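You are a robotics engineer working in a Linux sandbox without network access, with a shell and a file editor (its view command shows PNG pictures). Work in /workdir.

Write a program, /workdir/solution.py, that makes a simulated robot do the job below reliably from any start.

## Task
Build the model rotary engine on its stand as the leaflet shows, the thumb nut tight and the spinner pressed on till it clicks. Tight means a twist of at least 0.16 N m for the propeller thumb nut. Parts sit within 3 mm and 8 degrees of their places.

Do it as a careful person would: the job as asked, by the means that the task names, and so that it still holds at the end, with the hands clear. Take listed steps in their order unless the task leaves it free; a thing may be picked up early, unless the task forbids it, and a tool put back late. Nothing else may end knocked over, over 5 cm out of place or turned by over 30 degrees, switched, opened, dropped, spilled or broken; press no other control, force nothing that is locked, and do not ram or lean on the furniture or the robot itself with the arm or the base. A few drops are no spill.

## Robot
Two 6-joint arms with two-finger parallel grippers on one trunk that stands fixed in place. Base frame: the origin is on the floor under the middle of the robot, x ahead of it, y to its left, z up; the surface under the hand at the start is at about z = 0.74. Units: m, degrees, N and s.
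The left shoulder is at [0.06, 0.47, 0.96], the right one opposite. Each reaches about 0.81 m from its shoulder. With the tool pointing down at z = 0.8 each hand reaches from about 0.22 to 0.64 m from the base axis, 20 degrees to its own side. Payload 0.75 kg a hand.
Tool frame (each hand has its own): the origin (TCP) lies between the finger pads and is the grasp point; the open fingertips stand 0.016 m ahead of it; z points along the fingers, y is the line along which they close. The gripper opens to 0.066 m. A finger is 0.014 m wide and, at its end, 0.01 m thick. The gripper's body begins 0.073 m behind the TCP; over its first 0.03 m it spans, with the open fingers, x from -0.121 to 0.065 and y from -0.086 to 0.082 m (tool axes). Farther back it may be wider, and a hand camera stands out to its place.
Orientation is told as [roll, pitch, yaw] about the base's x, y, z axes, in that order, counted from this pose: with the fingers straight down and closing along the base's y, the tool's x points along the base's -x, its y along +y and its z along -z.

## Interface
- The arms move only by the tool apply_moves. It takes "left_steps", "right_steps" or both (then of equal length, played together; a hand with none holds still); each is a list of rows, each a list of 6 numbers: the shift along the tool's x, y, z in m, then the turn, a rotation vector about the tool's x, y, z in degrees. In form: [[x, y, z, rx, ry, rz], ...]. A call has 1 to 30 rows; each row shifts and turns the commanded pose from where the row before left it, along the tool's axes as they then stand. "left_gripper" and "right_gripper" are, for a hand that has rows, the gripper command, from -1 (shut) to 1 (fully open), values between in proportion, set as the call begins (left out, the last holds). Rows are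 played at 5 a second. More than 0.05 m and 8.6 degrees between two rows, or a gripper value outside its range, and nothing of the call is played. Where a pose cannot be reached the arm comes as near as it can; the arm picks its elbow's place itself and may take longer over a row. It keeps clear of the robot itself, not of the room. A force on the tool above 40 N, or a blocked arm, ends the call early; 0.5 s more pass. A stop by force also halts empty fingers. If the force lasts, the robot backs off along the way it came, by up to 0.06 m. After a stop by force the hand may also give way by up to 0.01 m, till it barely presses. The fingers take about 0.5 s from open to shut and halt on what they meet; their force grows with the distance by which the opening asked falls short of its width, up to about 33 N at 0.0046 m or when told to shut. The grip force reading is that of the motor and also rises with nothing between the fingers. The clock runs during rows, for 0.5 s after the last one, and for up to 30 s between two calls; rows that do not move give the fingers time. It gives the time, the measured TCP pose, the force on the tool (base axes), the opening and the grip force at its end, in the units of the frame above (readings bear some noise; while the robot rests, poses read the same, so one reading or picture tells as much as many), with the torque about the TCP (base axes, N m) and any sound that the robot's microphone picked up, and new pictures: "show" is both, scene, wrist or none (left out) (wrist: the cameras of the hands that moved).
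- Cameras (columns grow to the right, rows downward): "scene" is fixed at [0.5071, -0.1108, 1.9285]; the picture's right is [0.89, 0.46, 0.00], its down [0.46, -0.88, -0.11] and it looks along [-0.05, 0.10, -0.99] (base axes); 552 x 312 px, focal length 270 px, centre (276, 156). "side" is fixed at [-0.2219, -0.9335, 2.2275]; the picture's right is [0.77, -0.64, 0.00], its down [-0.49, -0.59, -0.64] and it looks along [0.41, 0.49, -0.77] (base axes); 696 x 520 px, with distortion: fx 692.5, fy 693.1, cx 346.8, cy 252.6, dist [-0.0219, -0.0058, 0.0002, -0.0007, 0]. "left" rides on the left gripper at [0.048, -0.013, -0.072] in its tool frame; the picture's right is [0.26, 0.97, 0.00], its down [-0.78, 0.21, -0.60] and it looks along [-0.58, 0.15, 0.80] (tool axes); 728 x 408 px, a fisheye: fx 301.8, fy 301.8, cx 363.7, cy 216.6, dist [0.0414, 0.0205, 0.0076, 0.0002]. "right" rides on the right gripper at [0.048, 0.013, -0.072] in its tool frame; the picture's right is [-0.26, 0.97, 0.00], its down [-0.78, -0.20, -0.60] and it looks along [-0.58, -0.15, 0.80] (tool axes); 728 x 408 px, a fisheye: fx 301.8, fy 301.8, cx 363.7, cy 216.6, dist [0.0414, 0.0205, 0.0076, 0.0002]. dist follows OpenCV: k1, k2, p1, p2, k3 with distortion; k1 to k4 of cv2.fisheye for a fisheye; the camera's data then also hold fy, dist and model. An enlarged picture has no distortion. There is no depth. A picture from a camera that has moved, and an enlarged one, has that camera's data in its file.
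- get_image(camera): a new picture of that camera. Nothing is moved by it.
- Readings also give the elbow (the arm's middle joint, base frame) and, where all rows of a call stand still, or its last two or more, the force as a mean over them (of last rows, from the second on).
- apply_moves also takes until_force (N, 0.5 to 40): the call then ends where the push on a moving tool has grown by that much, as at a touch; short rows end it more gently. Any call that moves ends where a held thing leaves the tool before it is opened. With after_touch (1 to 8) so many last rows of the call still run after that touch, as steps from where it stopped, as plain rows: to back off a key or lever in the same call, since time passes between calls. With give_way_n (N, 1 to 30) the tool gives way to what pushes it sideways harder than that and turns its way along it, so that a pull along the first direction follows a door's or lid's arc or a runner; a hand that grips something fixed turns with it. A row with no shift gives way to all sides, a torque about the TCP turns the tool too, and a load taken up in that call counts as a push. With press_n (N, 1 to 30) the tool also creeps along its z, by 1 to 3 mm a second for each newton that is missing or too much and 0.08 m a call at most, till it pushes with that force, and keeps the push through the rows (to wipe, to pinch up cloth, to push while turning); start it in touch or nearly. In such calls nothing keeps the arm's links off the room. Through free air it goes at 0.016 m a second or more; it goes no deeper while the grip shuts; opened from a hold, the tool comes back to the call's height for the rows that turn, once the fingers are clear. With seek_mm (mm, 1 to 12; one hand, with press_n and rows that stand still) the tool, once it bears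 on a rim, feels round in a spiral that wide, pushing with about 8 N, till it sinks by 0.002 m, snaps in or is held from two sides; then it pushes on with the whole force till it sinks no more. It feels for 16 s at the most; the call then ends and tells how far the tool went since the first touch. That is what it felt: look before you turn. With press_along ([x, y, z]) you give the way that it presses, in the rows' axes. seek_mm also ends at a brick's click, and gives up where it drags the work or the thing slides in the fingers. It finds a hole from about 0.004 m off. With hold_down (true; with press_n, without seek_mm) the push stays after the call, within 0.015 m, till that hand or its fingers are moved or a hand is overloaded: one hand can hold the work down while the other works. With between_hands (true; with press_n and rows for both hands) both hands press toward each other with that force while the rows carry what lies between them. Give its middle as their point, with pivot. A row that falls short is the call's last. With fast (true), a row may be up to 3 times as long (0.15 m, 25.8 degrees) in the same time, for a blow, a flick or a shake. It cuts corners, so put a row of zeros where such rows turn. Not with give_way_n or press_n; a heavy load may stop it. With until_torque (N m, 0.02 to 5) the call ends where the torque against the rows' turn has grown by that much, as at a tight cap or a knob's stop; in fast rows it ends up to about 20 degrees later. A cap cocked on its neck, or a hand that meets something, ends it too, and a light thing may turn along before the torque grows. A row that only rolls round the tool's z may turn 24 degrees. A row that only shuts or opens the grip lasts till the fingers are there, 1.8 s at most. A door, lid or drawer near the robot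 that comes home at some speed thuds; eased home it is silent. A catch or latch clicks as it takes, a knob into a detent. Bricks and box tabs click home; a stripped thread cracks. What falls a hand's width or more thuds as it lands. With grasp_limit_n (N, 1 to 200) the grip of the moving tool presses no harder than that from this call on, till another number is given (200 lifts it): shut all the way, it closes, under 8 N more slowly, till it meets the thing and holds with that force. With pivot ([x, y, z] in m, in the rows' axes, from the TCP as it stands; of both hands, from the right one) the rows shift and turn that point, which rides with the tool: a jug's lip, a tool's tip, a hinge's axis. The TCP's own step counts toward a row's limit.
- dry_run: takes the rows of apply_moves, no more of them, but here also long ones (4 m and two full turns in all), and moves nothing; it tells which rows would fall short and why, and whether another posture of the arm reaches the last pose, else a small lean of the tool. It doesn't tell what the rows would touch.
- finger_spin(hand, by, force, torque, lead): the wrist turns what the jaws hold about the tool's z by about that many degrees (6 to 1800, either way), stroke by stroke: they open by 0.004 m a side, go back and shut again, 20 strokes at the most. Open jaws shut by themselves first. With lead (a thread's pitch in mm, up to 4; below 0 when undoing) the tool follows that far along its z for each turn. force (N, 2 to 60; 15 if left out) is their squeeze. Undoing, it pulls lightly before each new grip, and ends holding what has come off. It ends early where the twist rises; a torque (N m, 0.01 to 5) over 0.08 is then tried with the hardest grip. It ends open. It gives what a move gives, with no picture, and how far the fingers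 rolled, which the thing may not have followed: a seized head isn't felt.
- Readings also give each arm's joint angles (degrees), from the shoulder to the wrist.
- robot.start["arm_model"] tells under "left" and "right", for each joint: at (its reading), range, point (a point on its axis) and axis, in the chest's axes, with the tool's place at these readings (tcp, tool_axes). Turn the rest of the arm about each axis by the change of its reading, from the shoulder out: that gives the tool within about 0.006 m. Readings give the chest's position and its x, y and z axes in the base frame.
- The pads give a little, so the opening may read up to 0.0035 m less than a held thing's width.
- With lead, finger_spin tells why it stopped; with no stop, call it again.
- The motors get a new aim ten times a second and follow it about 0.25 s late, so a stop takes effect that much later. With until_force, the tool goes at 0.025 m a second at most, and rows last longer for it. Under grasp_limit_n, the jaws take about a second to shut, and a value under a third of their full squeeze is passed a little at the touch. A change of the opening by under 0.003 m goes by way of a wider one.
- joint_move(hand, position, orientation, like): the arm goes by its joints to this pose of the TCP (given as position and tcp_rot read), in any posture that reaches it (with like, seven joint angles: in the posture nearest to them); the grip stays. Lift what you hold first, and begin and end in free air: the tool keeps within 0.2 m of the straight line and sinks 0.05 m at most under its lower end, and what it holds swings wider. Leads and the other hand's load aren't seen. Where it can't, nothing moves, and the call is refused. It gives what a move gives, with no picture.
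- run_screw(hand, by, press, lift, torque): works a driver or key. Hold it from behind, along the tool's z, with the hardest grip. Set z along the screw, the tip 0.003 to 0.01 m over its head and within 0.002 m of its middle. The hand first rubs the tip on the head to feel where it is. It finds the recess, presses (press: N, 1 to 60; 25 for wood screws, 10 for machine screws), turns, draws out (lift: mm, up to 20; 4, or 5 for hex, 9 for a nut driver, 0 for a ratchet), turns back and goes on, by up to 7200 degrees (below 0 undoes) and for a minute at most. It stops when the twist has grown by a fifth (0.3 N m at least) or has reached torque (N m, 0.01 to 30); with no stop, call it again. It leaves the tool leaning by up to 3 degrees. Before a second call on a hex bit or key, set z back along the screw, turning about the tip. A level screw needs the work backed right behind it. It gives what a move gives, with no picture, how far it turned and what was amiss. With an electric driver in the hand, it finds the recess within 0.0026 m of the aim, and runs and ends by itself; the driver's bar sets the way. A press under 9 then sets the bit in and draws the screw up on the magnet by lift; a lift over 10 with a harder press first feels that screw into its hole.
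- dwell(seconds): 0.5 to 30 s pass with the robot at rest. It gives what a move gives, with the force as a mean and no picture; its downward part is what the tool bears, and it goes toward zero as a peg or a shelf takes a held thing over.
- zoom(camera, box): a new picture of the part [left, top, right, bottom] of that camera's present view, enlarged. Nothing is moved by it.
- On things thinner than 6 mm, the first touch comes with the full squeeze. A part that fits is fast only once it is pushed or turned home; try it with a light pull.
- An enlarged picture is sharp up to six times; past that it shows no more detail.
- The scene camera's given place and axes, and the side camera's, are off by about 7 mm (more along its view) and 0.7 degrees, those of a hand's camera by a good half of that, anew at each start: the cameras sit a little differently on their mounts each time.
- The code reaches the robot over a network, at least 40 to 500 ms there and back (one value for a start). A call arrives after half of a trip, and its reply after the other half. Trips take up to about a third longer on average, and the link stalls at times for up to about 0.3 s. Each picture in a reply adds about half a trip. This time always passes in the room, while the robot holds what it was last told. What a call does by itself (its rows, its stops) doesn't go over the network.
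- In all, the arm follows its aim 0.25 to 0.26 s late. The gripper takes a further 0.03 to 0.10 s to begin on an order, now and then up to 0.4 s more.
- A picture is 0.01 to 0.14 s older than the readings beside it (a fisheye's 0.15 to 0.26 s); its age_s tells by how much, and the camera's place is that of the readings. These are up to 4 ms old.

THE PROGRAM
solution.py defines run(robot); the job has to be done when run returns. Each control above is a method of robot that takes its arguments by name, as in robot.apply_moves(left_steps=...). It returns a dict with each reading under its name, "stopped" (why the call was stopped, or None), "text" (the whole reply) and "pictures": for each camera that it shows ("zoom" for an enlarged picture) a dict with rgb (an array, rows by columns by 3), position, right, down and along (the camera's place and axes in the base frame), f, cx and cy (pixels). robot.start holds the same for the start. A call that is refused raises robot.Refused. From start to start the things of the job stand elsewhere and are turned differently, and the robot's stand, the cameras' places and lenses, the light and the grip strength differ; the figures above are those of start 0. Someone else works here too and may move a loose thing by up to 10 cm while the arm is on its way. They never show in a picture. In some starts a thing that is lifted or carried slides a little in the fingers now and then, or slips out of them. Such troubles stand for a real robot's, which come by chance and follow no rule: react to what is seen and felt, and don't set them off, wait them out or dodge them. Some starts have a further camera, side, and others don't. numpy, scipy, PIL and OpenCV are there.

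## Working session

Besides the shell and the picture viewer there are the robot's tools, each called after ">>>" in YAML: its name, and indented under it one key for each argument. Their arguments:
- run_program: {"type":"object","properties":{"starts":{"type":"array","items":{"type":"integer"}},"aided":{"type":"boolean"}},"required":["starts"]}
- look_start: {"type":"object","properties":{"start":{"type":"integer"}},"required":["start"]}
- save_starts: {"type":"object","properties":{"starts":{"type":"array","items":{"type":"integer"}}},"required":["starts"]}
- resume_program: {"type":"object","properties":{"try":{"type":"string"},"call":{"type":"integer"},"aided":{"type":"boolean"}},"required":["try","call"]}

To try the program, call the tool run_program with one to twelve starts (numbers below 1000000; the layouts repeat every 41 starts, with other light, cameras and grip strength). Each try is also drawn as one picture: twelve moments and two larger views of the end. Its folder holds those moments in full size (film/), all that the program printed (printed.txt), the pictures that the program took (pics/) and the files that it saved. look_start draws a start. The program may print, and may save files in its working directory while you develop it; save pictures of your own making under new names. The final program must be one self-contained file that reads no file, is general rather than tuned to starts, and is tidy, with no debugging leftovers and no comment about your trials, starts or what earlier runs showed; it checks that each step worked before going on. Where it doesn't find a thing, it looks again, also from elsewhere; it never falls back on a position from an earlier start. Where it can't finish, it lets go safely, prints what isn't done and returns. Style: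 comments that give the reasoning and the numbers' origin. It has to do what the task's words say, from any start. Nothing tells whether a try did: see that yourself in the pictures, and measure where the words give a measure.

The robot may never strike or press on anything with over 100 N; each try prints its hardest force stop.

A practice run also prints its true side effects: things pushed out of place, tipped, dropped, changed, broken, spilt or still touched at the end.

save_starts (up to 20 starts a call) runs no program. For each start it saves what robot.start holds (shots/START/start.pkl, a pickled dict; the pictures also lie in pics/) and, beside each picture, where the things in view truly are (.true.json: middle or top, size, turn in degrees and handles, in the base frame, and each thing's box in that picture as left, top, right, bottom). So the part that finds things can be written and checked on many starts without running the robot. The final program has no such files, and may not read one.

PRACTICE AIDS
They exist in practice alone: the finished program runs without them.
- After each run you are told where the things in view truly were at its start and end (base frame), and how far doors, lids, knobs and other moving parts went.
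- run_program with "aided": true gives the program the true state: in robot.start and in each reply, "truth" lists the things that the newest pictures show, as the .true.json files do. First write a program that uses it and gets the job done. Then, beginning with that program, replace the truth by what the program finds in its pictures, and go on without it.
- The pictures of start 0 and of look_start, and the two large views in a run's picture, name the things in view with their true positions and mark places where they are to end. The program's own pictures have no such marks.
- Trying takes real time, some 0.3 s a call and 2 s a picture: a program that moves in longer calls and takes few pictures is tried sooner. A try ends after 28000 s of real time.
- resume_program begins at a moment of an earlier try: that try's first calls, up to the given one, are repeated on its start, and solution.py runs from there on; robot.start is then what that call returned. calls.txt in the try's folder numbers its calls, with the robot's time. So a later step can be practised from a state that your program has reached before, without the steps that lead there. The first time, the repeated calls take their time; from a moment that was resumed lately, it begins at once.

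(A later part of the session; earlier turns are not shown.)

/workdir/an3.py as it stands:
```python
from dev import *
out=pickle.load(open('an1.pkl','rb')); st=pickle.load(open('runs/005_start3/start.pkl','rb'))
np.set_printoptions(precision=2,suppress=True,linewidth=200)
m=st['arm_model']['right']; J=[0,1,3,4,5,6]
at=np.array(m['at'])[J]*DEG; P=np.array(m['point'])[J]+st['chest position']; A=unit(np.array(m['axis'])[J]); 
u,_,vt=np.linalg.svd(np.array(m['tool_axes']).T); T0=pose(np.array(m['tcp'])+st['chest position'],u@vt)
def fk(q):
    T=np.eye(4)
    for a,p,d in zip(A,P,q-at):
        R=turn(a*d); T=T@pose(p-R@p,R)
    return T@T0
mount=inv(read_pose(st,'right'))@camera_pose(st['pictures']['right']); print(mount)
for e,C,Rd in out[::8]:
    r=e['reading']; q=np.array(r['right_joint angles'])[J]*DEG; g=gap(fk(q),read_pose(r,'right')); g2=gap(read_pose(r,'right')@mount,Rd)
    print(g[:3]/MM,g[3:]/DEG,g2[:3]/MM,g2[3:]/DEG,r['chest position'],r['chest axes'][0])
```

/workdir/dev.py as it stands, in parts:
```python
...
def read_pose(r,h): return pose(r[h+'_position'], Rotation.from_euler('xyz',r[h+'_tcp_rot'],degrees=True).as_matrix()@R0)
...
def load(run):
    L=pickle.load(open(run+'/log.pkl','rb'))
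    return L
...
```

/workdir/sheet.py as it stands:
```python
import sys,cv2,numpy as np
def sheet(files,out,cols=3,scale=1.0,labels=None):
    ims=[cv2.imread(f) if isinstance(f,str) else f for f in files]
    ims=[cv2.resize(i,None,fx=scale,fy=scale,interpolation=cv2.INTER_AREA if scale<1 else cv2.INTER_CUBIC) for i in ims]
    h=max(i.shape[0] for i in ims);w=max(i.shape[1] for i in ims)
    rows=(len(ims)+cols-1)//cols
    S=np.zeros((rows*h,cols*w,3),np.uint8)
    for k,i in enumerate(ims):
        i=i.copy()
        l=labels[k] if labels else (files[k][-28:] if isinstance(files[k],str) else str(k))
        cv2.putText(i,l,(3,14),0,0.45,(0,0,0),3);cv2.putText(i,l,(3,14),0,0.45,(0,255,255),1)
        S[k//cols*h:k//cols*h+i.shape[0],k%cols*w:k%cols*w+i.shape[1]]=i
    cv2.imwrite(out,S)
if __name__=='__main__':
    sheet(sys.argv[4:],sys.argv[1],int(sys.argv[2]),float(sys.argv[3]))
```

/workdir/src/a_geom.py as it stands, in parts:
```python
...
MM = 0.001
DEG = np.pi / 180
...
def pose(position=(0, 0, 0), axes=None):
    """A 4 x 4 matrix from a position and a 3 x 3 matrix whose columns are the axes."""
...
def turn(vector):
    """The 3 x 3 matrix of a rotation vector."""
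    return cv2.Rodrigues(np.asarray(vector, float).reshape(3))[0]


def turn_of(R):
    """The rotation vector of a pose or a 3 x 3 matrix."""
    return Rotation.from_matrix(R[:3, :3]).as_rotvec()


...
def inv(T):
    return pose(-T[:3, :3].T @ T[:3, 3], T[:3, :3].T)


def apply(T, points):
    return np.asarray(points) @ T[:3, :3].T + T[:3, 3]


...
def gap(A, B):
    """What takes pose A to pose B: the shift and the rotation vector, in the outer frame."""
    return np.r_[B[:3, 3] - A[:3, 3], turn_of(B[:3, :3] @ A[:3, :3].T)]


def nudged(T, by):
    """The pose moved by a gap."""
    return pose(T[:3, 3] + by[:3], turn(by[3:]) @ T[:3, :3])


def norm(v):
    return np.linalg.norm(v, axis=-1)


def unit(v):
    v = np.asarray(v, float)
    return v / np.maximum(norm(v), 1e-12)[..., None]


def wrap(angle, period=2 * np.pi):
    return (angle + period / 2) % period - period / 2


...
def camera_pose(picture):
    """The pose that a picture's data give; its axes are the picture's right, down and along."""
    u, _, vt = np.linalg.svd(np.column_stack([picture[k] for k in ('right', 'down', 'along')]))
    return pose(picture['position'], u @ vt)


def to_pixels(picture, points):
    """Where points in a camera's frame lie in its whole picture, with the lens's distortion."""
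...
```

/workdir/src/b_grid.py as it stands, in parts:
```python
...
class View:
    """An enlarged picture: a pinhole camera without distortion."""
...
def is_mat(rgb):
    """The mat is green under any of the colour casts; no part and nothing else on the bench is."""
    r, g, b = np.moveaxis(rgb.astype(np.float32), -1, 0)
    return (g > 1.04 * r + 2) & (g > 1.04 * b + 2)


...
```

```bash
cd /workdir; cat >> an3.py <<'E'
print('----')
def fkJ(q):
    T=np.eye(4); ax=[];pt=[]
    for a,p,d in zip(A,P,q-at):
        ax.append(T[:3,:3]@a); pt.append(apply(T,p)); R=turn(a*d); T=T@pose(p-R@p,R)
    return T@T0,np.array(ax),np.array(pt)
def ik(T,q):
    for i in range(6):
        F,ax,pt=fkJ(q); Jm=np.c_[np.cross(ax,F[:3,3]-pt),ax].T; q=q+np.linalg.solve(Jm,gap(F,T))
    return q
data=[]
for e,C,Rd in out:
    q0=np.array(e['reading']['right_joint angles'])[J]*DEG
    q=ik(Rd@inv(mount),q0); qc=ik(e['cmd']['right'],q); data.append((q,qc,C,Rd))
def feats(q,qc,Rd,kinds):
    F,ax,pt=fkJ(q); Jc=np.c_[np.cross(ax,Rd[:3,3]-pt),ax].T
    cols=[];names=[]
    R=Rd[:3,:3]
    for i in range(3): cols.append(np.r_[R[:,i],0,0,0]*4*MM); names.append('cam p')
    for i in range(3): cols.append(np.r_[0,0,0,R[:,i]]*0.4*DEG); names.append('cam r')
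    for i in range(2): cols.append(np.eye(6)[i]*0.02); names.append('phase')
    for j in range(6): cols.append(Jc[:,j]*2*DEG); names.append('off%d'%j)
    if 'sag' in kinds:
        pts=[(pt[1]+pt[2])/2,pt[3],(pt[4]+F[:3,3])/2]; ms=[0.8,0.7,0.9]; first=[1,2,5]
        for j in range(1,6):
            tau=sum(np.cross(p-pt[j],-Z*m*9.8)@ax[j] for p,m,f in zip(pts,ms,first) if f>=j)
            cols.append(Jc[:,j]*tau*0.5*DEG); names.append('sag%d'%j)
    if 'gain' in kinds:
        for j in range(6): cols.append(Jc[:,j]*(q[j]-at[j])*0.01); names.append('gain%d'%j)
    if 'ecc' in kinds:
        for j in range(6):
            for fn in(np.sin,np.cos): cols.append(Jc[:,j]*fn(q[j])*0.5*DEG); names.append('ecc%d'%j)
    if 'back' in kinds:
        for j in range(6): cols.append(Jc[:,j]*(qc[j]-q[j])*0.3); names.append('back%d'%j)
    if 'base' in kinds:
        for i in range(3): cols.append(np.r_[np.cross(np.eye(3)[i],Rd[:3,3]-pt[1]),np.eye(3)[i]]*1*DEG); names.append('base')
        cols.append(np.eye(6)[2]*0.003); names.append('z')
    return np.array(cols).T,names
W=1/np.array([0.3*MM]*3+[0.07*DEG]*3)
for kinds in ([],['sag'],['sag','back'],['sag','back','base'],['sag','back','gain'],['sag','back','ecc'],['sag','back','gain','ecc','base']):
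    Fs=[feats(q,qc,Rd,kinds)[0] for q,qc,C,Rd in data]; names=feats(*data[0][:2],data[0][3],kinds)[1]
    G=np.array([gap(Rd,C) for q,qc,C,Rd in data]); Fs=np.array(Fs)
    for it in range(4):
        w=np.tile(W,(len(G),1))
        if it==0: w[1:,:2]=0
        Aa=(Fs*w[:,:,None]).reshape(-1,Fs.shape[2]); b=(G*w).ravel()
        x=np.linalg.solve(Aa.T@Aa+np.eye(Aa.shape[1]),Aa.T@b); r=G-Fs@x
        G[:,:2]-=r[:,:2]-wrap(r[:,:2],0.02); r=G-Fs@x
    print(kinds,'rms',r[:61,:3].std(0)/MM,r[:61,3:].std(0)/DEG,r[61:,:3].std(0)/MM,r[61:,3:].std(0)/DEG); print('   ',' '.join('%s %.2f'%(n,v) for n,v in zip(names,x)))
print('cmd - read, deg')
for q,qc,C,Rd in data[:32]+data[61:75]: print((qc-q)/DEG,q/DEG)
E
python3 an3.py | sed -n '/----/,$p'
```

```text
----
[] rms [0.15 0.19 0.18] [0.05 0.03 0.01] [0.26 0.43 0.42] [0.16 0.07 0.07]
    cam p 0.07 cam p 0.49 cam p 0.78 cam r 0.80 cam r 0.29 cam r 0.02 phase -0.78 phase -0.41 off0 -0.58 off1 0.19 off2 -0.29 off3 1.95 off4 0.95 off5 -0.75
['sag'] rms [0.15 0.18 0.19] [0.05 0.03 0.01] [0.3  0.41 0.43] [0.12 0.08 0.07]
    cam p 0.08 cam p 0.39 cam p 0.88 cam r 0.86 cam r 0.24 cam r -0.01 phase -0.76 phase -0.43 off0 -0.55 off1 0.14 off2 -0.53 off3 1.95 off4 0.98 off5 -0.72 sag1 0.00 sag2 0.28 sag3 1.31 sag4 -0.12 sag5 0.01
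['sag', 'back'] rms [0.15 0.19 0.19] [0.05 0.03 0.01] [0.26 0.37 0.28] [0.1  0.07 0.06]
    cam p 0.08 cam p 0.29 cam p 1.03 cam r 0.86 cam r 0.24 cam r -0.01 phase -0.73 phase -0.41 off0 -0.55 off1 0.03 off2 -0.41 off3 1.96 off4 0.99 off5 -0.73 sag1 0.01 sag2 0.24 sag3 0.39 sag4 0.18 sag5 -0.00 back0 -0.01 back1 0.01 back2 -0.01 back3 0.03 back4 -0.00 back5 -0.00
['sag', 'back', 'base'] rms [0.16 0.18 0.16] [0.05 0.03 0.02] [0.19 0.21 0.2 ] [0.05 0.03 0.03]
    cam p 0.06 cam p 0.45 cam p 0.80 cam r 0.78 cam r 0.14 cam r -0.05 phase -0.75 phase -0.39 off0 -0.45 off1 -0.19 off2 -0.12 off3 1.73 off4 1.06 off5 -0.62 sag1 0.01 sag2 -0.17 sag3 -0.04 sag4 -0.02 sag5 -0.00 back0 0.00 back1 -0.01 back2 -0.00 back3 0.01 back4 -0.00 back5 0.00 base 0.19 base 0.56 base -0.22 z -0.68
['sag', 'back', 'gain'] rms [0.15 0.19 0.18] [0.05 0.03 0.01] [0.27 0.35 0.29] [0.1  0.06 0.06]
    cam p 0.08 cam p 0.26 cam p 1.05 cam r 0.84 cam r 0.25 cam r 0.00 phase -0.72 phase -0.43 off0 -0.53 off1 0.25 off2 -0.66 off3 1.96 off4 0.93 off5 -0.70 sag1 -0.12 sag2 0.51 sag3 1.07 sag4 -0.53 sag5 -0.01 gain0 -0.03 gain1 0.59 gain2 0.02 gain3 0.37 gain4 -0.39 gain5 0.01 back0 -0.02 back1 0.00 back2 -0.01 back3 0.03 back4 -0.00 back5 -0.00
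['sag', 'back', 'ecc'] rms [0.15 0.19 0.18] [0.05 0.03 0.01] [0.29 0.32 0.26] [0.09 0.05 0.06]
    cam p 0.07 cam p 0.27 cam p 1.03 cam r 0.84 cam r 0.24 cam r 0.00 phase -0.71 phase -0.44 off0 -0.09 off1 0.04 off2 -0.70 off3 1.51 off4 0.91 off5 -0.68 sag1 -0.21 sag2 0.60 sag3 0.80 sag4 -0.51 sag5 -0.01 ecc0 -0.57 ecc0 -1.59 ecc1 1.63 ecc1 0.88 ecc2 -0.11 ecc2 0.05 ecc3 0.38 ecc3 1.82 ecc4 0.04 ecc4 0.62 ecc5 -0.01 ecc5 -0.02 back0 -0.02 back1 0.00 back2 -0.01 back3 0.03 back4 -0.01 back5 0.00
['sag', 'back', 'gain', 'ecc', 'base'] rms [0.15 0.18 0.16] [0.05 0.03 0.02] [0.2  0.19 0.19] [0.05 0.03 0.02]
    cam p 0.06 cam p 0.37 cam p 0.88 cam r 0.75 cam r 0.15 cam r -0.04 phase -0.74 phase -0.40 off0 -0.40 off1 0.27 off2 -0.44 off3 1.57 off4 0.89 off5 -0.60 sag1 -0.35 sag2 0.29 sag3 0.23 sag4 -0.42 sag5 -0.00 gain0 0.04 gain1 0.84 gain2 -0.01 gain3 0.07 gain4 -0.12 gain5 0.03 ecc0 -0.09 ecc0 -0.08 ecc1 1.06 ecc1 0.45 ecc2 -0.21 ecc2 -0.01 ecc3 0.05 ecc3 0.58 ecc4 0.28 ecc4 0.25 ecc5 0.02 ecc5 0.04 back0 0.00 back1 -0.01 back2 -0.00 back3 0.01 back4 -0.00 back5 0.00 base 0.23 base 0.55 base -0.20 z -0.22
cmd - read, deg
[-0.09  0.75  0.54 -0.42 -0.54  0.02] [32.64 23.88 98.94  0.45 56.46 32.46]
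[-0.1   0.54 -0.23 -0.42 -0.19  0.  ] [32.37 24.62 98.8   0.45 56.49 32.2 ]
[-0.18  0.54 -0.27 -0.46 -0.05 -0.11] [32.17 25.15 97.93  0.49 56.73 32.03]
[-0.11  0.61 -0.52 -0.46  0.12 -0.04] [31.82 25.61 97.26  0.49 56.96 31.69]
[ 0.17  0.06  0.44 -0.47 -0.29  0.23] [31.82 25.63 97.22  0.49 56.98 31.7 ]
[ 0.12 -0.45  0.43 -0.43 -0.35  0.24] [32.15 25.61 98.15  0.46 56.65 31.96]
[ 0.19 -1.04  0.49 -0.48 -0.28  0.37] [32.37 25.67 98.99  0.51 56.2  32.12]
[ 0.06 -1.51  0.27 -0.5  -0.06  0.4 ] [ 32.78  25.62 100.11   0.53  55.61  32.38]
[ 0.04 -1.53  0.38 -0.49 -0.13  0.37] [ 33.1   25.13 100.88   0.52  55.3   32.71]
[-0.26 -0.96 -0.49 -0.5   0.25  0.08] [ 33.11  25.07 100.87   0.53  55.29  32.7 ]
[-0.17 -0.4  -0.64 -0.51  0.32  0.09] [ 32.72  25.03 100.12   0.54  55.59  32.4 ]
[ 0.07 -0.08 -0.51 -0.49  0.21  0.37] [32.93 25.05 99.41  0.52 55.95 32.57]
[ 0.1   0.26 -0.47 -0.53  0.23  0.39] [33.35 25.05 98.78  0.56 56.18 32.99]
[ 0.12  0.57 -0.39 -0.53  0.13  0.37] [33.76 25.09 98.1   0.56 56.53 33.46]
[-0.3   0.21  0.24 -0.54 -0.11 -0.06] [33.75 25.11 98.07  0.57 56.52 33.45]
[-0.16 -0.11  0.45 -0.53 -0.17  0.05] [33.16 25.08 98.45  0.56 56.33 32.89]
[-0.14 -0.45  0.77 -0.54 -0.36  0.1 ] [32.7  25.08 98.71  0.57 56.28 32.39]
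[-0.02 -0.75  0.56 -0.55 -0.25  0.19] [32.12 25.05 99.49  0.58 55.94 31.85]
[-0.14 -1.06  0.52 -0.57 -0.27  0.09] [ 31.78  25.03 100.09   0.59  55.72  31.49]
[ 0.18 -0.72 -0.04 -0.56 -0.05  0.48] [ 31.92  25.02 100.09   0.59  55.73  31.56]
[ 0.14 -0.34 -0.53 -0.54  0.19  0.41] [ 32.41  24.97 100.01   0.57  55.73  32.08]
[ 0.04 -0.8  -0.55 -0.55  0.3   0.34] [32.51 25.01 99.83  0.58 56.24 32.15]
[ 0.1  -1.16 -0.49 -0.55  0.31  0.39] [32.45 24.97 99.56  0.58 56.86 32.1 ]
[ 0.09 -1.53 -0.56 -0.57  0.21  0.39] [32.47 24.93 99.4   0.6  57.58 32.1 ]
[ 0.03 -1.05 -0.35 -0.58 -0.13  0.35] [32.52 24.86 99.41  0.6  57.29 32.14]
[ 0.04 -0.64 -0.08 -0.56 -0.04  0.34] [32.51 24.86 99.36  0.59 56.58 32.15]
[ 0.07 -0.19  0.1  -0.57 -0.23  0.38] [32.49 24.82 99.39  0.6  56.15 32.11]
[ 0.06  0.21  0.28 -0.57 -0.28  0.36] [32.49 24.84 99.39  0.6  55.58 32.13]
[ 0.03  0.6   0.41 -0.56 -0.2   0.35] [32.53 24.88 99.45  0.59 54.88 32.14]
[ 0.04  0.16  0.23 -0.56  0.22  0.35] [32.51 24.9  99.45  0.59 55.08 32.14]
[ 0.02 -0.29  0.02 -0.57  0.23  0.31] [32.53 24.92 99.46  0.6  55.69 32.18]
[-0.11 -0.54  0.5  -0.45 -0.49  0.27] [32.27 24.89 99.48  1.51 55.67 31.24]
[-0.09  0.07 -0.64 -1.63  0.32  1.4 ] [ 20.07  24.74  99.88   8.24  44.17 111.65]
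[  9.45   5.69 -21.06 -12.7   29.12 136.32] [ 24.7   23.12 101.81  -1.86  39.64 175.03]
[ -11.95    8.51  -30.27   12.57   38.94 -100.24] [ 24.54  23.08 101.79  -1.49  39.73 175.38]
[  0.78  -1.62   3.59   6.89  10.71 -78.37] [ 24.62  23.09 100.8   -1.01  39.73 175.4 ]
[ 11.54   9.07 -15.79 -10.85  13.9  -60.37] [14.04 18.46 87.93  6.55 71.16 -9.57]
[  9.77   7.81 -10.56  -6.61  10.34 -61.66] [15.03 24.37 93.69  2.33 53.91 43.94]
[ 15.6    2.95  -1.26  -7.22  10.94 -56.79] [ 16.45  26.64  71.19   7.37  73.71 117.14]
[  3.8    9.03 -16.96   2.76  23.44 -70.45] [ 15.97  16.65 105.72   6.41  40.23   8.  ]
[ 10.62  -1.88   6.33  -8.24  20.53 -57.98] [ 21.06  23.63  80.7   18.52  60.98 138.43]
[ -4.6   -5.55   6.86   9.98  -4.51 -86.42] [ 28.65  16.84 103.58 -13.74  51.14  54.09]
[ -2.57   1.92  -1.6    9.33   9.18 -83.57] [ 24.11  18.27 106.6   -5.52  39.39  86.44]
[  9.24 -10.45  20.74   7.77  -4.44 -59.61] [ 27.23  28.57  81.03  -7.97  55.16 175.33]
[ 11.26  -1.66   1.78   4.16  13.44 -54.95] [18.23 27.56 84.37  6.53 50.51 95.28]
[ 15.11  16.26 -29.6   -4.07  24.45 -46.35] [ 4.9  20.89 90.35  9.81 56.56 66.03]
```

```bash
cd /workdir; cat >> an3.py <<'E'
print('====')
L=load('runs/005_start3'); E=[];TT=[]
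for e in L:
    if e['kind']!='move' or e['hand']!='right': continue
    r=e['reading']; q=ik(read_pose(r,'right'),np.array(r['right_joint angles'])[J]*DEG); qc=ik(e['cmd']['right'],q)
    if np.abs(qc-q).max()>4*DEG: break
    F,ax,pt=fkJ(q); Jm=np.c_[np.cross(ax,F[:3,3]-pt),ax].T
    tau=Jm.T@np.r_[r['right_wrist_force'],r['right_torque']]; E.append((qc-q)/DEG);TT.append(tau)
E=np.array(E);TT=np.array(TT)
for j in range(6):
    k,b=np.polyfit(E[:,j],TT[:,j],1); print(j,'Nm/deg %.3f b %.3f resid %.3f'%(k,b,np.std(TT[:,j]-k*E[:,j]-b)),'e range',E[:,j].min().round(2),E[:,j].max().round(2),'tau range',TT[:,j].min().round(2),TT[:,j].max().round(2))
for a,b in zip(E[:22],TT[:22]): print(a,b)
E
python3 an3.py | sed -n '/====/,$p'
```

```text
====
0 Nm/deg -1.022 b -0.003 resid 0.216 e range -0.35 0.21 tau range -0.53 0.69
1 Nm/deg -0.217 b 0.159 resid 0.783 e range -1.55 0.83 tau range -1.53 1.64
2 Nm/deg -3.836 b -0.123 resid 0.908 e range -0.71 0.76 tau range -3.04 3.16
3 Nm/deg -0.018 b -0.035 resid 0.099 e range -1.53 -0.21 tau range -0.26 0.18
4 Nm/deg 2.012 b -0.011 resid 0.811 e range -0.57 0.47 tau range -1.88 1.74
5 Nm/deg -0.021 b -0.010 resid 0.028 e range -0.28 1.45 tau range -0.11 0.05
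[-0.11  0.83  0.5  -0.48 -0.48  0.06] [ 0.17 -1.53 -1.46 -0.02 -0.26 -0.04]
[-0.15  0.63 -0.29 -0.47 -0.21 -0.09] [ 0.06  0.57  2.83 -0.02  1.59 -0.  ]
[-0.15  0.62 -0.43 -0.51  0.08 -0.07] [ 0.07  0.55  2.74 -0.05  1.5  -0.01]
[-0.21  0.63 -0.55 -0.51  0.18 -0.13] [0.09 0.71 2.95 0.   1.61 0.01]
[ 0.15  0.08  0.45 -0.51 -0.27  0.22] [ 0.1  -0.77 -0.89 -0.01 -0.25 -0.03]
[ 0.14 -0.46  0.47 -0.52 -0.33  0.32] [ 0.08 -0.98 -2.09 -0.07 -0.92 -0.06]
[ 0.16 -1.    0.54 -0.48 -0.36  0.33] [ 0.02 -0.26 -2.18 -0.03 -1.22 -0.03]
[ 0.02 -1.45  0.28 -0.48 -0.    0.3 ] [-0.1  -0.05 -3.04 -0.11 -1.88 -0.05]
[ 0.1  -1.49  0.43 -0.56 -0.19  0.43] [-0.37  0.46 -2.61 -0.24 -1.8  -0.05]
[-0.3  -0.93 -0.53 -0.49  0.29 -0.01] [0.19 1.54 1.74 0.05 0.41 0.02]
[-0.22 -0.33 -0.69 -0.53  0.34 -0.02] [ 0.22  1.05  1.82  0.04  0.69 -0.  ]
[ 0.09 -0.   -0.58 -0.53  0.27  0.39] [-0.02  1.19  2.52 -0.06  1.09 -0.03]
[ 0.08  0.32 -0.52 -0.53  0.26  0.38] [-0.44  1.01  2.77 -0.23  1.35 -0.03]
[ 0.07  0.67 -0.5  -0.53  0.24  0.27] [-0.42  0.99  3.03 -0.2   1.56 -0.01]
[-0.35  0.28  0.22 -0.53 -0.09 -0.15] [ 0.04 -0.13  0.38  0.01  0.34  0.02]
[-0.13 -0.12  0.52 -0.57 -0.21  0.08] [-0.03 -0.83 -1.47 -0.04 -0.55  0.  ]
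[-0.19 -0.42  0.76 -0.53 -0.3   0.01] [ 0.37 -1.1  -2.21  0.12 -0.94 -0.02]
[-0.03 -0.72  0.63 -0.59 -0.32  0.2 ] [ 0.18 -0.64 -2.31  0.02 -1.16  0.01]
[-0.16 -1.02  0.5  -0.58 -0.24  0.07] [ 0.46 -0.22 -2.51  0.16 -1.47 -0.03]
[ 0.17 -0.68 -0.01 -0.58 -0.07  0.4 ] [-0.47  0.41 -0.56 -0.26 -0.44 -0.03]
[ 0.18 -0.32 -0.63 -0.52  0.28  0.38] [-0.18  1.07  1.86 -0.16  0.71 -0.04]
[ 0.09 -0.73 -0.6  -0.61  0.35  0.34] [-0.01  1.18  1.71 -0.09  0.56 -0.05]
```

```bash
cd /workdir; cat > an4.py <<'E'
from dev import *
from b_grid import *
from sheet import sheet
ims=[];lab=[]
xs=np.arange(0.2,0.8,0.002); ys=np.arange(0.7,-0.55,-0.002)
G=np.stack(np.meshgrid(xs[::-1],ys,indexing='ij'),-1)
for s in range(40):
    st=pickle.load(open(f'shots/{s}/start.pkl','rb')); res=[]
    for cam in ('scene','side'):
        p=st['pictures'][cam]
        P=np.concatenate([G,np.full(G.shape[:2]+(1,),0.76)],-1)
        uv=to_pixels(p,apply(inv(camera_pose(p)),P.reshape(-1,3))).reshape(G.shape).astype(np.float32)-0.5
        o=cv2.remap(p['rgb'],uv[...,0],uv[...,1],cv2.INTER_LINEAR)
        m=is_mat(o).astype(np.float32); dark=((o.max(2)<150)&(m==0)).astype(np.float32)
        r=np.hypot(*np.mgrid[-40:41,-40:41]); k1=((r<28)&(r>10))*1.; k2=((r>33)&(r<39))*1.
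        sc=cv2.filter2D(dark,-1,k1/k1.sum())+cv2.filter2D(m,-1,k2/k2.sum())
        i,j=np.unravel_index(sc.argmax(),sc.shape); res.append((sc.max(),G[i,j]))
        if cam=='scene' and s<6: ims.append(o[...,::-1]); lab.append(str(s))
    b=max(res,key=lambda t:t[0]); c=b[1]
    print(s,'%.2f'%b[0],c.round(3),'L %.3f R %.3f'%(norm(c-[0.06,0.47]),norm(c-[0.06,-0.47])),end=' | ' if s%2==0 else '\n')
sheet(ims,'v/a.png',2,1,lab)
E
python3 an4.py
```

```text
0 2.00 [0.506 0.014] L 0.638 R 0.658 | 1 1.70 [0.502 0.042] L 0.615 R 0.676
2 1.99 [0.508 0.032] L 0.627 R 0.673 | 3 1.99 [0.522 0.008] L 0.653 R 0.665
4 1.87 [0.506 0.13 ] L 0.561 R 0.748 | 5 1.86 [ 0.56 -0.03] L 0.707 R 0.666
6 1.99 [0.494 0.08 ] L 0.583 R 0.701 | 7 1.97 [0.514 0.012] L 0.645 R 0.662
8 1.98 [0.51  0.128] L 0.565 R 0.748 | 9 1.98 [0.504 0.016] L 0.635 R 0.658
10 1.51 [0.5   0.094] L 0.579 R 0.715 | 11 1.96 [0.492 0.18 ] L 0.520 R 0.780
12 1.99 [0.526 0.14 ] L 0.571 R 0.768 | 13 1.97 [0.56  0.014] L 0.677 R 0.696
14 1.98 [0.504 0.038] L 0.619 R 0.675 | 15 1.88 [0.562 0.03 ] L 0.668 R 0.709
16 1.99 [0.496 0.13 ] L 0.553 R 0.742 | 17 1.99 [ 0.568 -0.034] L 0.716 R 0.669
18 1.99 [0.5  0.06] L 0.601 R 0.689 | 19 1.99 [0.506 0.182] L 0.531 R 0.790
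20 2.00 [0.52  0.122] L 0.577 R 0.750 | 21 1.99 [0.498 0.028] L 0.622 R 0.663
22 1.98 [ 0.552 -0.016] L 0.692 R 0.669 | 23 1.96 [ 0.502 -0.03 ] L 0.667 R 0.624
24 1.96 [0.502 0.034] L 0.621 R 0.670 | 25 1.93 [0.56  0.124] L 0.608 R 0.776
26 1.89 [0.5  0.03] L 0.622 R 0.666 | 27 1.85 [0.49 0.01] L 0.630 R 0.644
28 1.98 [0.506 0.144] L 0.552 R 0.759 | 29 1.94 [0.506 0.028] L 0.628 R 0.669
30 1.93 [ 0.508 -0.034] L 0.674 R 0.625 | 31 1.97 [0.57  0.072] L 0.647 R 0.744
32 1.99 [0.43  0.078] L 0.539 R 0.661 | 33 1.94 [0.504 0.02 ] L 0.632 R 0.661
34 1.98 [0.512 0.024] L 0.635 R 0.670 | 35 1.95 [0.508 0.13 ] L 0.562 R 0.749
36 1.88 [0.51 0.07] L 0.602 R 0.703 | 37 1.95 [0.458 0.078] L 0.559 R 0.677
38 1.91 [0.514 0.03 ] L 0.632 R 0.675 | 39 1.70 [0.5   0.028] L 0.624 R 0.665
```

View /workdir/v/a.png

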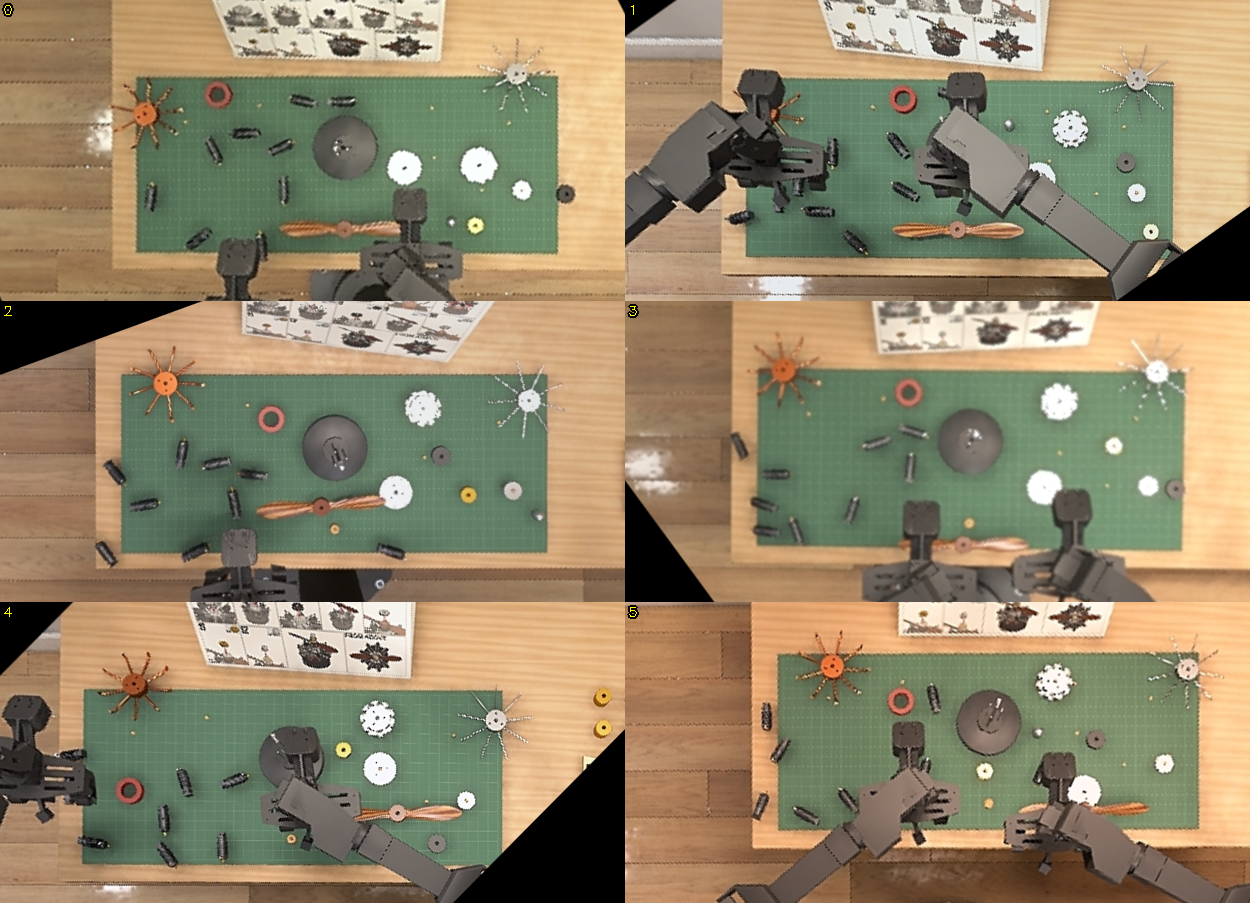

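```bash
cd /workdir
cat > src/c_arm.py <<'E'
from b_grid import *

# ---------------------------------------------------------------- the arms

HAND_DOWN = np.diag([-1.0, 1.0, -1.0])      # the tool's axes at roll, pitch and yaw 0
JOINTS = [0, 1, 3, 4, 5, 6]                 # the third of the seven readings belongs to no joint
FULL_OPENING = 66 * MM


class Trouble(Exception):
    """A step did not go as it should."""


class Arm:
    """One arm, with the errors of its readings learnt from what its camera sees.

    Poses are in the mat's frame: z = 0 on the mat, x and y along its grid, the origin near the robot's.
    Joint angles q are always those of the readings.
    """

    # What is learnt, with its spread as the task's words give it: six joint offsets, the place and
    # lean of the arm's foot, the camera's seat on the hand, and the sag of shoulder, elbow and wrist.
    SPREAD = np.r_[[2.5 * DEG] * 6, [15 * MM] * 2, 6 * MM, [1 * DEG] * 3, [4 * MM] * 3, [0.5 * DEG] * 3, [0.3 * DEG] * 3]
    # Half of the play that friction leaves between each joint's aim and its angle.
    PLAY = np.array([0.14, 1.05, 0.5, 0.9, 0.3, 0.6]) * DEG

    def __init__(self, robot, side, mat):
        self.robot, self.side, self.mat = robot, side, mat
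        start = robot.start
        model, chest = start['arm_model'][side], pose(start['chest position'], np.transpose(start['chest axes']))
        self.at = np.radians(model['at'])[JOINTS]
        self.limits = np.radians(model['range'])[JOINTS]
        self.points = apply(chest, np.array(model['point'])[JOINTS])
        self.axes = unit(np.array(model['axis'])[JOINTS]) @ chest[:3, :3].T
        self.home = self.read_pose(start)
        self.lens = start['pictures'][side]
        self.seat = inv(self.home) @ camera_pose(self.lens)
        self.shoulder = apply(inv(mat), self.points[1])
        self.errors = np.zeros(len(self.SPREAD))
        self.grip_shift = np.zeros(3)       # from the tool as reckoned to the tool that the fingers show
        self.sightings = []
        self.q = self.at.copy()
        self.aim = self.at.copy()
        self.slack = np.zeros(6)            # the middle of each joint's play
        self.command = self.home.copy()
        self.opening, self.squeeze = start[side + '_opening'], 0.0
        self.sounds = ''

    # ---- kinematics

    def read_pose(self, reply):
        axes = Rotation.from_euler('xyz', reply[self.side + '_tcp_rot'], degrees=True).as_matrix()
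        return pose(reply[self.side + '_position'], axes @ HAND_DOWN)

    def chain(self, q):
        """The tool's pose by the robot's own model, and each joint's axis and a point on it."""
        R, t = np.eye(3), np.zeros(3)
        axes, points = np.empty((6, 3)), np.empty((6, 3))
        for j in range(6):
            axes[j], points[j] = R @ self.axes[j], R @ self.points[j] + t
            R = R @ turn(self.axes[j] * (q[j] - self.at[j]))
            t = points[j] - R @ self.points[j]
        return pose(t, R) @ self.home, axes, points

    def true_chain(self, q, errors=None):
        """The same, in the mat's frame and with the errors learnt."""
        e = self.errors if errors is None else errors
        lean = np.array([q[1] + 0.2, q[1] + q[2], q[1] + q[2] + q[4]])      # of upper arm, forearm and hand
        load = np.cumsum((np.sin(lean) * [1.0, 0.7, 0.2])[::-1])[::-1]
        T, axes, points = self.chain(q + e[:6] + np.array([0, e[18] * load[0], e[19] * load[1], 0, e[20] * load[2], 0]))
        foot = inv(self.mat) @ pose(self.points[1] + e[6:9], turn(e[9:12])) @ pose(-self.points[1])
        return foot @ T, axes @ foot[:3, :3].T, apply(foot, points)

    def camera_seat(self, errors=None):
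        e = self.errors if errors is None else errors
        return nudged(self.seat, e[12:18])

    def camera(self, q=None):
        return self.true_chain(self.q if q is None else q)[0] @ self.camera_seat()

    def tool(self, q=None):
        return self.true_chain(self.q if q is None else q)[0] @ pose(self.grip_shift)

    @staticmethod
    def jacobian(T, axes, points):
        return np.c_[np.cross(axes, T[:3, 3] - points), axes].T

    def _solve(self, chain, T, q):
        for _ in range(25):
            here, axes, points = chain(q)
            miss = gap(here, T)
            if np.abs(miss).max() < 2e-6:
                return q
            J = self.jacobian(here, axes, points)
            step = np.linalg.solve(J.T @ J + 1e-7 * np.eye(6), J.T @ miss)
            q = q + step * min(1, 0.4 / np.abs(step).max())
        return None

    def solve(self, T):
        """The joint angles for a tool pose, elbow up and wrist unflipped; None where there are none."""
        T = T @ pose(-self.grip_shift)
        upper, fore = norm(self.points[2] - self.points[1]), norm(self.points[4] - self.points[2])
        to_wrist = apply(T, [0, 0, -norm(self.home[:3, 3] - self.points[4])]) - self.shoulder
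        reach = norm(to_wrist)
        if reach > upper + fore + 5 * MM:
            return None
        # A first guess from the arm's triangle.
        elbow = np.arccos(np.clip((reach ** 2 - upper ** 2 - fore ** 2) / (2 * upper * fore), -0.95, 0.98))
        lean = np.arccos(to_wrist[2] / reach) - elbow / 2
        waist = np.arctan2(to_wrist[1], to_wrist[0]) * self.axes[0, 2]
        q = np.array([waist, lean - 0.2, elbow + 0.2, 0, 0, 0])
        here, axes, _ = self.chain(q)
        z = T[:3, 2]
        q[3] = np.arctan2(z @ np.cross(axes[3], np.cross(axes[4], axes[3])), z @ np.cross(axes[4], axes[3]))
        q[4] = np.arccos(np.clip(z @ axes[3], -1, 1))
        if abs(q[3]) > 100 * DEG:
            q[3], q[4] = wrap(q[3] + np.pi), -q[4]
        here, axes, _ = self.chain(q)
        q[5] = gap(here, T)[3:] @ axes[5]
        q = self._solve(self.true_chain, T, q)
        if q is None:
            return None
        q[5] = wrap(q[5])
        return q if self.within_limits(q) else None

    def within_limits(self, q):
        """Leaves room for the play, and keeps the elbow from going straight."""
        return bool(np.all((q > self.limits[:, 0] + 3 * DEG) & (q < self.limits[:, 1] - 3 * DEG)) and q[2] > 22 * DEG)

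    # ---- learning the errors

    def learn(self, q, C, H):
        """Takes in that the camera was seen at pose C (with information H) when the joints read q."""
        floor = np.diag(np.r_[[0.2 * MM] * 3, [0.04 * DEG] * 3] ** 2)       # what the model leaves unexplained
        covariance = np.linalg.inv(H + np.diag(np.r_[[1.0] * 3, [0.01] * 3])) + floor
        self.sightings = self.sightings[:8] + self.sightings[8:][-24:] + [(q.copy(), C, covariance)]
        self.refit()

    def refit(self, squares_known=True):
        for _ in range(2 if squares_known else 4):
            H, g = np.diag(self.SPREAD ** -2), self.errors / self.SPREAD ** 2
            for q, C, covariance in self.sightings:
                miss, J = self._sighting_terms(q, C)
                W = np.linalg.inv(covariance + (0 if squares_known else np.diag([1.0, 1.0, 0, 0, 0, 0])))
                if squares_known and len(self.sightings) > 8:
                    W = W / (1 + miss @ W @ miss / 50)
                H, g = H + J.T @ W @ J, g + J.T @ W @ miss
            self.errors = self.errors - np.linalg.solve(H, g)

    def _sighting_terms(self, q, C):
        T, axes, points = self.true_chain(q)
        here = T @ self.camera_seat()
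        joints = self.jacobian(here, axes, points)
        lean = np.array([q[1] + 0.2, q[1] + q[2], q[1] + q[2] + q[4]])
        load = np.cumsum((np.sin(lean) * [1.0, 0.7, 0.2])[::-1])[::-1]
        foot = self.jacobian(here, np.eye(3), points[1])
        J = np.c_[joints, np.eye(6)[:, :3], foot, np.kron(np.eye(2), T[:3, :3]), joints[:, [1, 2, 4]] * load]
        return gap(C, here), J

    # ---- moving

    def _heard(self, reply):
        q = np.radians(reply[self.side + '_joint angles'])[JOINTS]
        fine = self._solve(self.chain, self.read_pose(reply), q)
        self.q = q if fine is None else fine
        self.opening, self.squeeze = reply[self.side + '_opening'], reply[self.side + '_gripper_force']

    def play(self, aims, opening=None, still=0, **options):
        """Sends the arm through a list of joint aims, as rows within the allowed size."""
        rows = []
        for aim in aims:
            count = 1
            while True:
                poses = [self.chain(self.aim + (aim - self.aim) * (i + 1) / count)[0] for i in range(count)]
                steps = [inv(a) @ b for a, b in zip([self.command] + poses, poses)]
                steps = np.array([np.r_[s[:3, 3], turn_of(s) / DEG] for s in steps])
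                size = max(norm(steps[:, :3]).max() / 0.049, norm(steps[:, 3:]).max() / 8.5)
                if size <= 1:
                    break
                count = int(np.ceil(count * size))
            rows += steps.tolist()
            self.aim, self.command = aim.copy(), poses[-1]
        rows += [[0.0] * 6] * max(still, not rows)
        if opening is not None:
            options[self.side + '_gripper'] = float(np.clip(2 * opening / FULL_OPENING - 1, -1, 1))
        for first in range(0, len(rows), 30):
            reply = self.robot.apply_moves(**{self.side + '_steps': rows[first:first + 30]}, **options)
            self._heard(reply)
            if reply['stopped']:
                break
        return reply

    def zoom(self, box):
        """An enlarged picture; its data are also a fresh and finer reading of the arm's pose."""
        picture = self.robot.zoom(camera=self.side, box=[int(round(b)) for b in box])['pictures']['zoom']
        view = View(picture)
        fine = self._solve(self.chain, view.read @ inv(self.seat), self.q)
        self.q = self.q if fine is None else fine
        view.q, view.pose = self.q.copy(), self.camera()
        return view
E
cat > t1.py <<'E'
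import sys; sys.path.insert(0,'src')
from c_arm import *
import pickle,types,time
np.set_printoptions(precision=2,suppress=True,linewidth=200)
st=pickle.load(open('shots/3/start.pkl','rb'))
for side in('left','right'):
    a=Arm(types.SimpleNamespace(start=st),side,pose([0,0,0.749]))
    print(norm(a.points[2]-a.points[1]),norm(a.points[4]-a.points[2]),norm(a.home[:3,3]-a.points[4]),a.solve(a.tool())/DEG,a.at/DEG)
    sg=1 if side=='left' else -1
    for r in (0.15,0.2,0.3,0.5,0.56,0.58,0.59,0.595,0.6):
        t=time.time(); q=a.solve(pose(a.shoulder*[1,1,0]+[r*0.8,-sg*r*0.6,0.03],turn(Z*1.0)@HAND_DOWN)); print(r,None if q is None else q/DEG,'%.4f'%(time.time()-t))
    rng=np.random.default_rng(0); bad=0
    for i in range(300):
        q=np.array([rng.uniform(-30,80),rng.uniform(-10,60),rng.uniform(25,130),rng.uniform(-80,80),rng.uniform(10,110),rng.uniform(-170,170)])*DEG
        s=a.solve(a.tool(q)); bad+= s is None or np.abs(s-q).max()>0.01
    print('bad',bad)
E
python3 t1.py
```

```text
Traceback (most recent call last):
  File "/workdir/t1.py", line 8, in <module>
    print(norm(a.points[2]-a.points[1]),norm(a.points[4]-a.points[2]),norm(a.home[:3,3]-a.points[4]),a.solve(a.tool())/DEG,a.at/DEG)
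                                                                                                     ~~~~~~~~~~~~~~~~~^~~~
TypeError: unsupported operand type(s) for /: 'NoneType' and 'float'
```

```bash
cd /workdir; python3 - <<'E'
s=open('src/c_arm.py').read()
a=s.index("        here, axes, _ = self.chain(q)\n        z = T[:3, 2]"); b=s.index("        if abs(q[3]) > 100")
s=s[:a]+'''        _, axes, points = self.chain(q)
        z, forearm = T[:3, 2], unit(points[4] - points[2])
        bent = np.cross(axes[4], forearm)
        q[3] = np.arctan2(z @ np.cross(axes[3], bent), z @ bent)
        q[4] = np.arccos(np.clip(z @ forearm, -1, 1))
'''+s[b:]
open('src/c_arm.py','w').write(s)
E
python3 t1.py
```

```text
0.3058323396895756 0.30004999583402764 0.19981025999682775 [59.71 10.3  71.46  0.02 98.83 59.67] [59.71 10.3  71.46  0.02 98.83 59.67]
0.15 [ 37.    -1.75 162.31   0.05  19.44  94.2 ] 0.0022
0.2 [ 36.97   4.36 152.48   0.04  23.16  94.18] 0.0021
0.3 [ 36.94  15.92 131.71   0.03  32.37  94.16] 0.0021
0.5 [36.91 42.71 79.82  0.02 57.47 94.15] 0.0021
0.56 [36.91 54.77 55.86  0.02 69.37 94.15] 0.0021
0.58 [36.91 60.45 44.52  0.01 75.04 94.16] 0.0021
0.59 [36.91 64.14 37.11  0.01 78.75 94.16] 0.0027
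0.595 [36.91 66.45 32.48  0.01 81.07 94.16] 0.0022
0.6 None 0.0021
bad 0
0.30589326569900166 0.29995407981889494 0.20001024973735715 [60.9  20.06 61.84  0.   98.74 60.77] [60.9  20.06 61.84  0.   98.74 60.77]
0.15 [ 36.76  -1.83 162.4    0.1   19.46 -20.67] 0.0022
0.2 [ 36.78   4.29 152.56   0.08  23.17 -20.62] 0.0021
0.3 [ 36.81  15.85 131.8    0.06  32.37 -20.57] 0.0021
0.5 [ 36.83  42.61  79.97   0.04  57.45 -20.51] 0.0022
0.56 [ 36.84  54.64  56.08   0.03  69.31 -20.5 ] 0.0022
0.58 [ 36.84  60.28  44.81   0.03  74.94 -20.5 ] 0.0024
0.59 [ 36.84  63.93  37.48   0.03  78.61 -20.49] 0.0021
0.595 [ 36.84  66.2   32.93   0.03  80.89 -20.49] 0.0021
0.6 None 0.0021
bad 0
```

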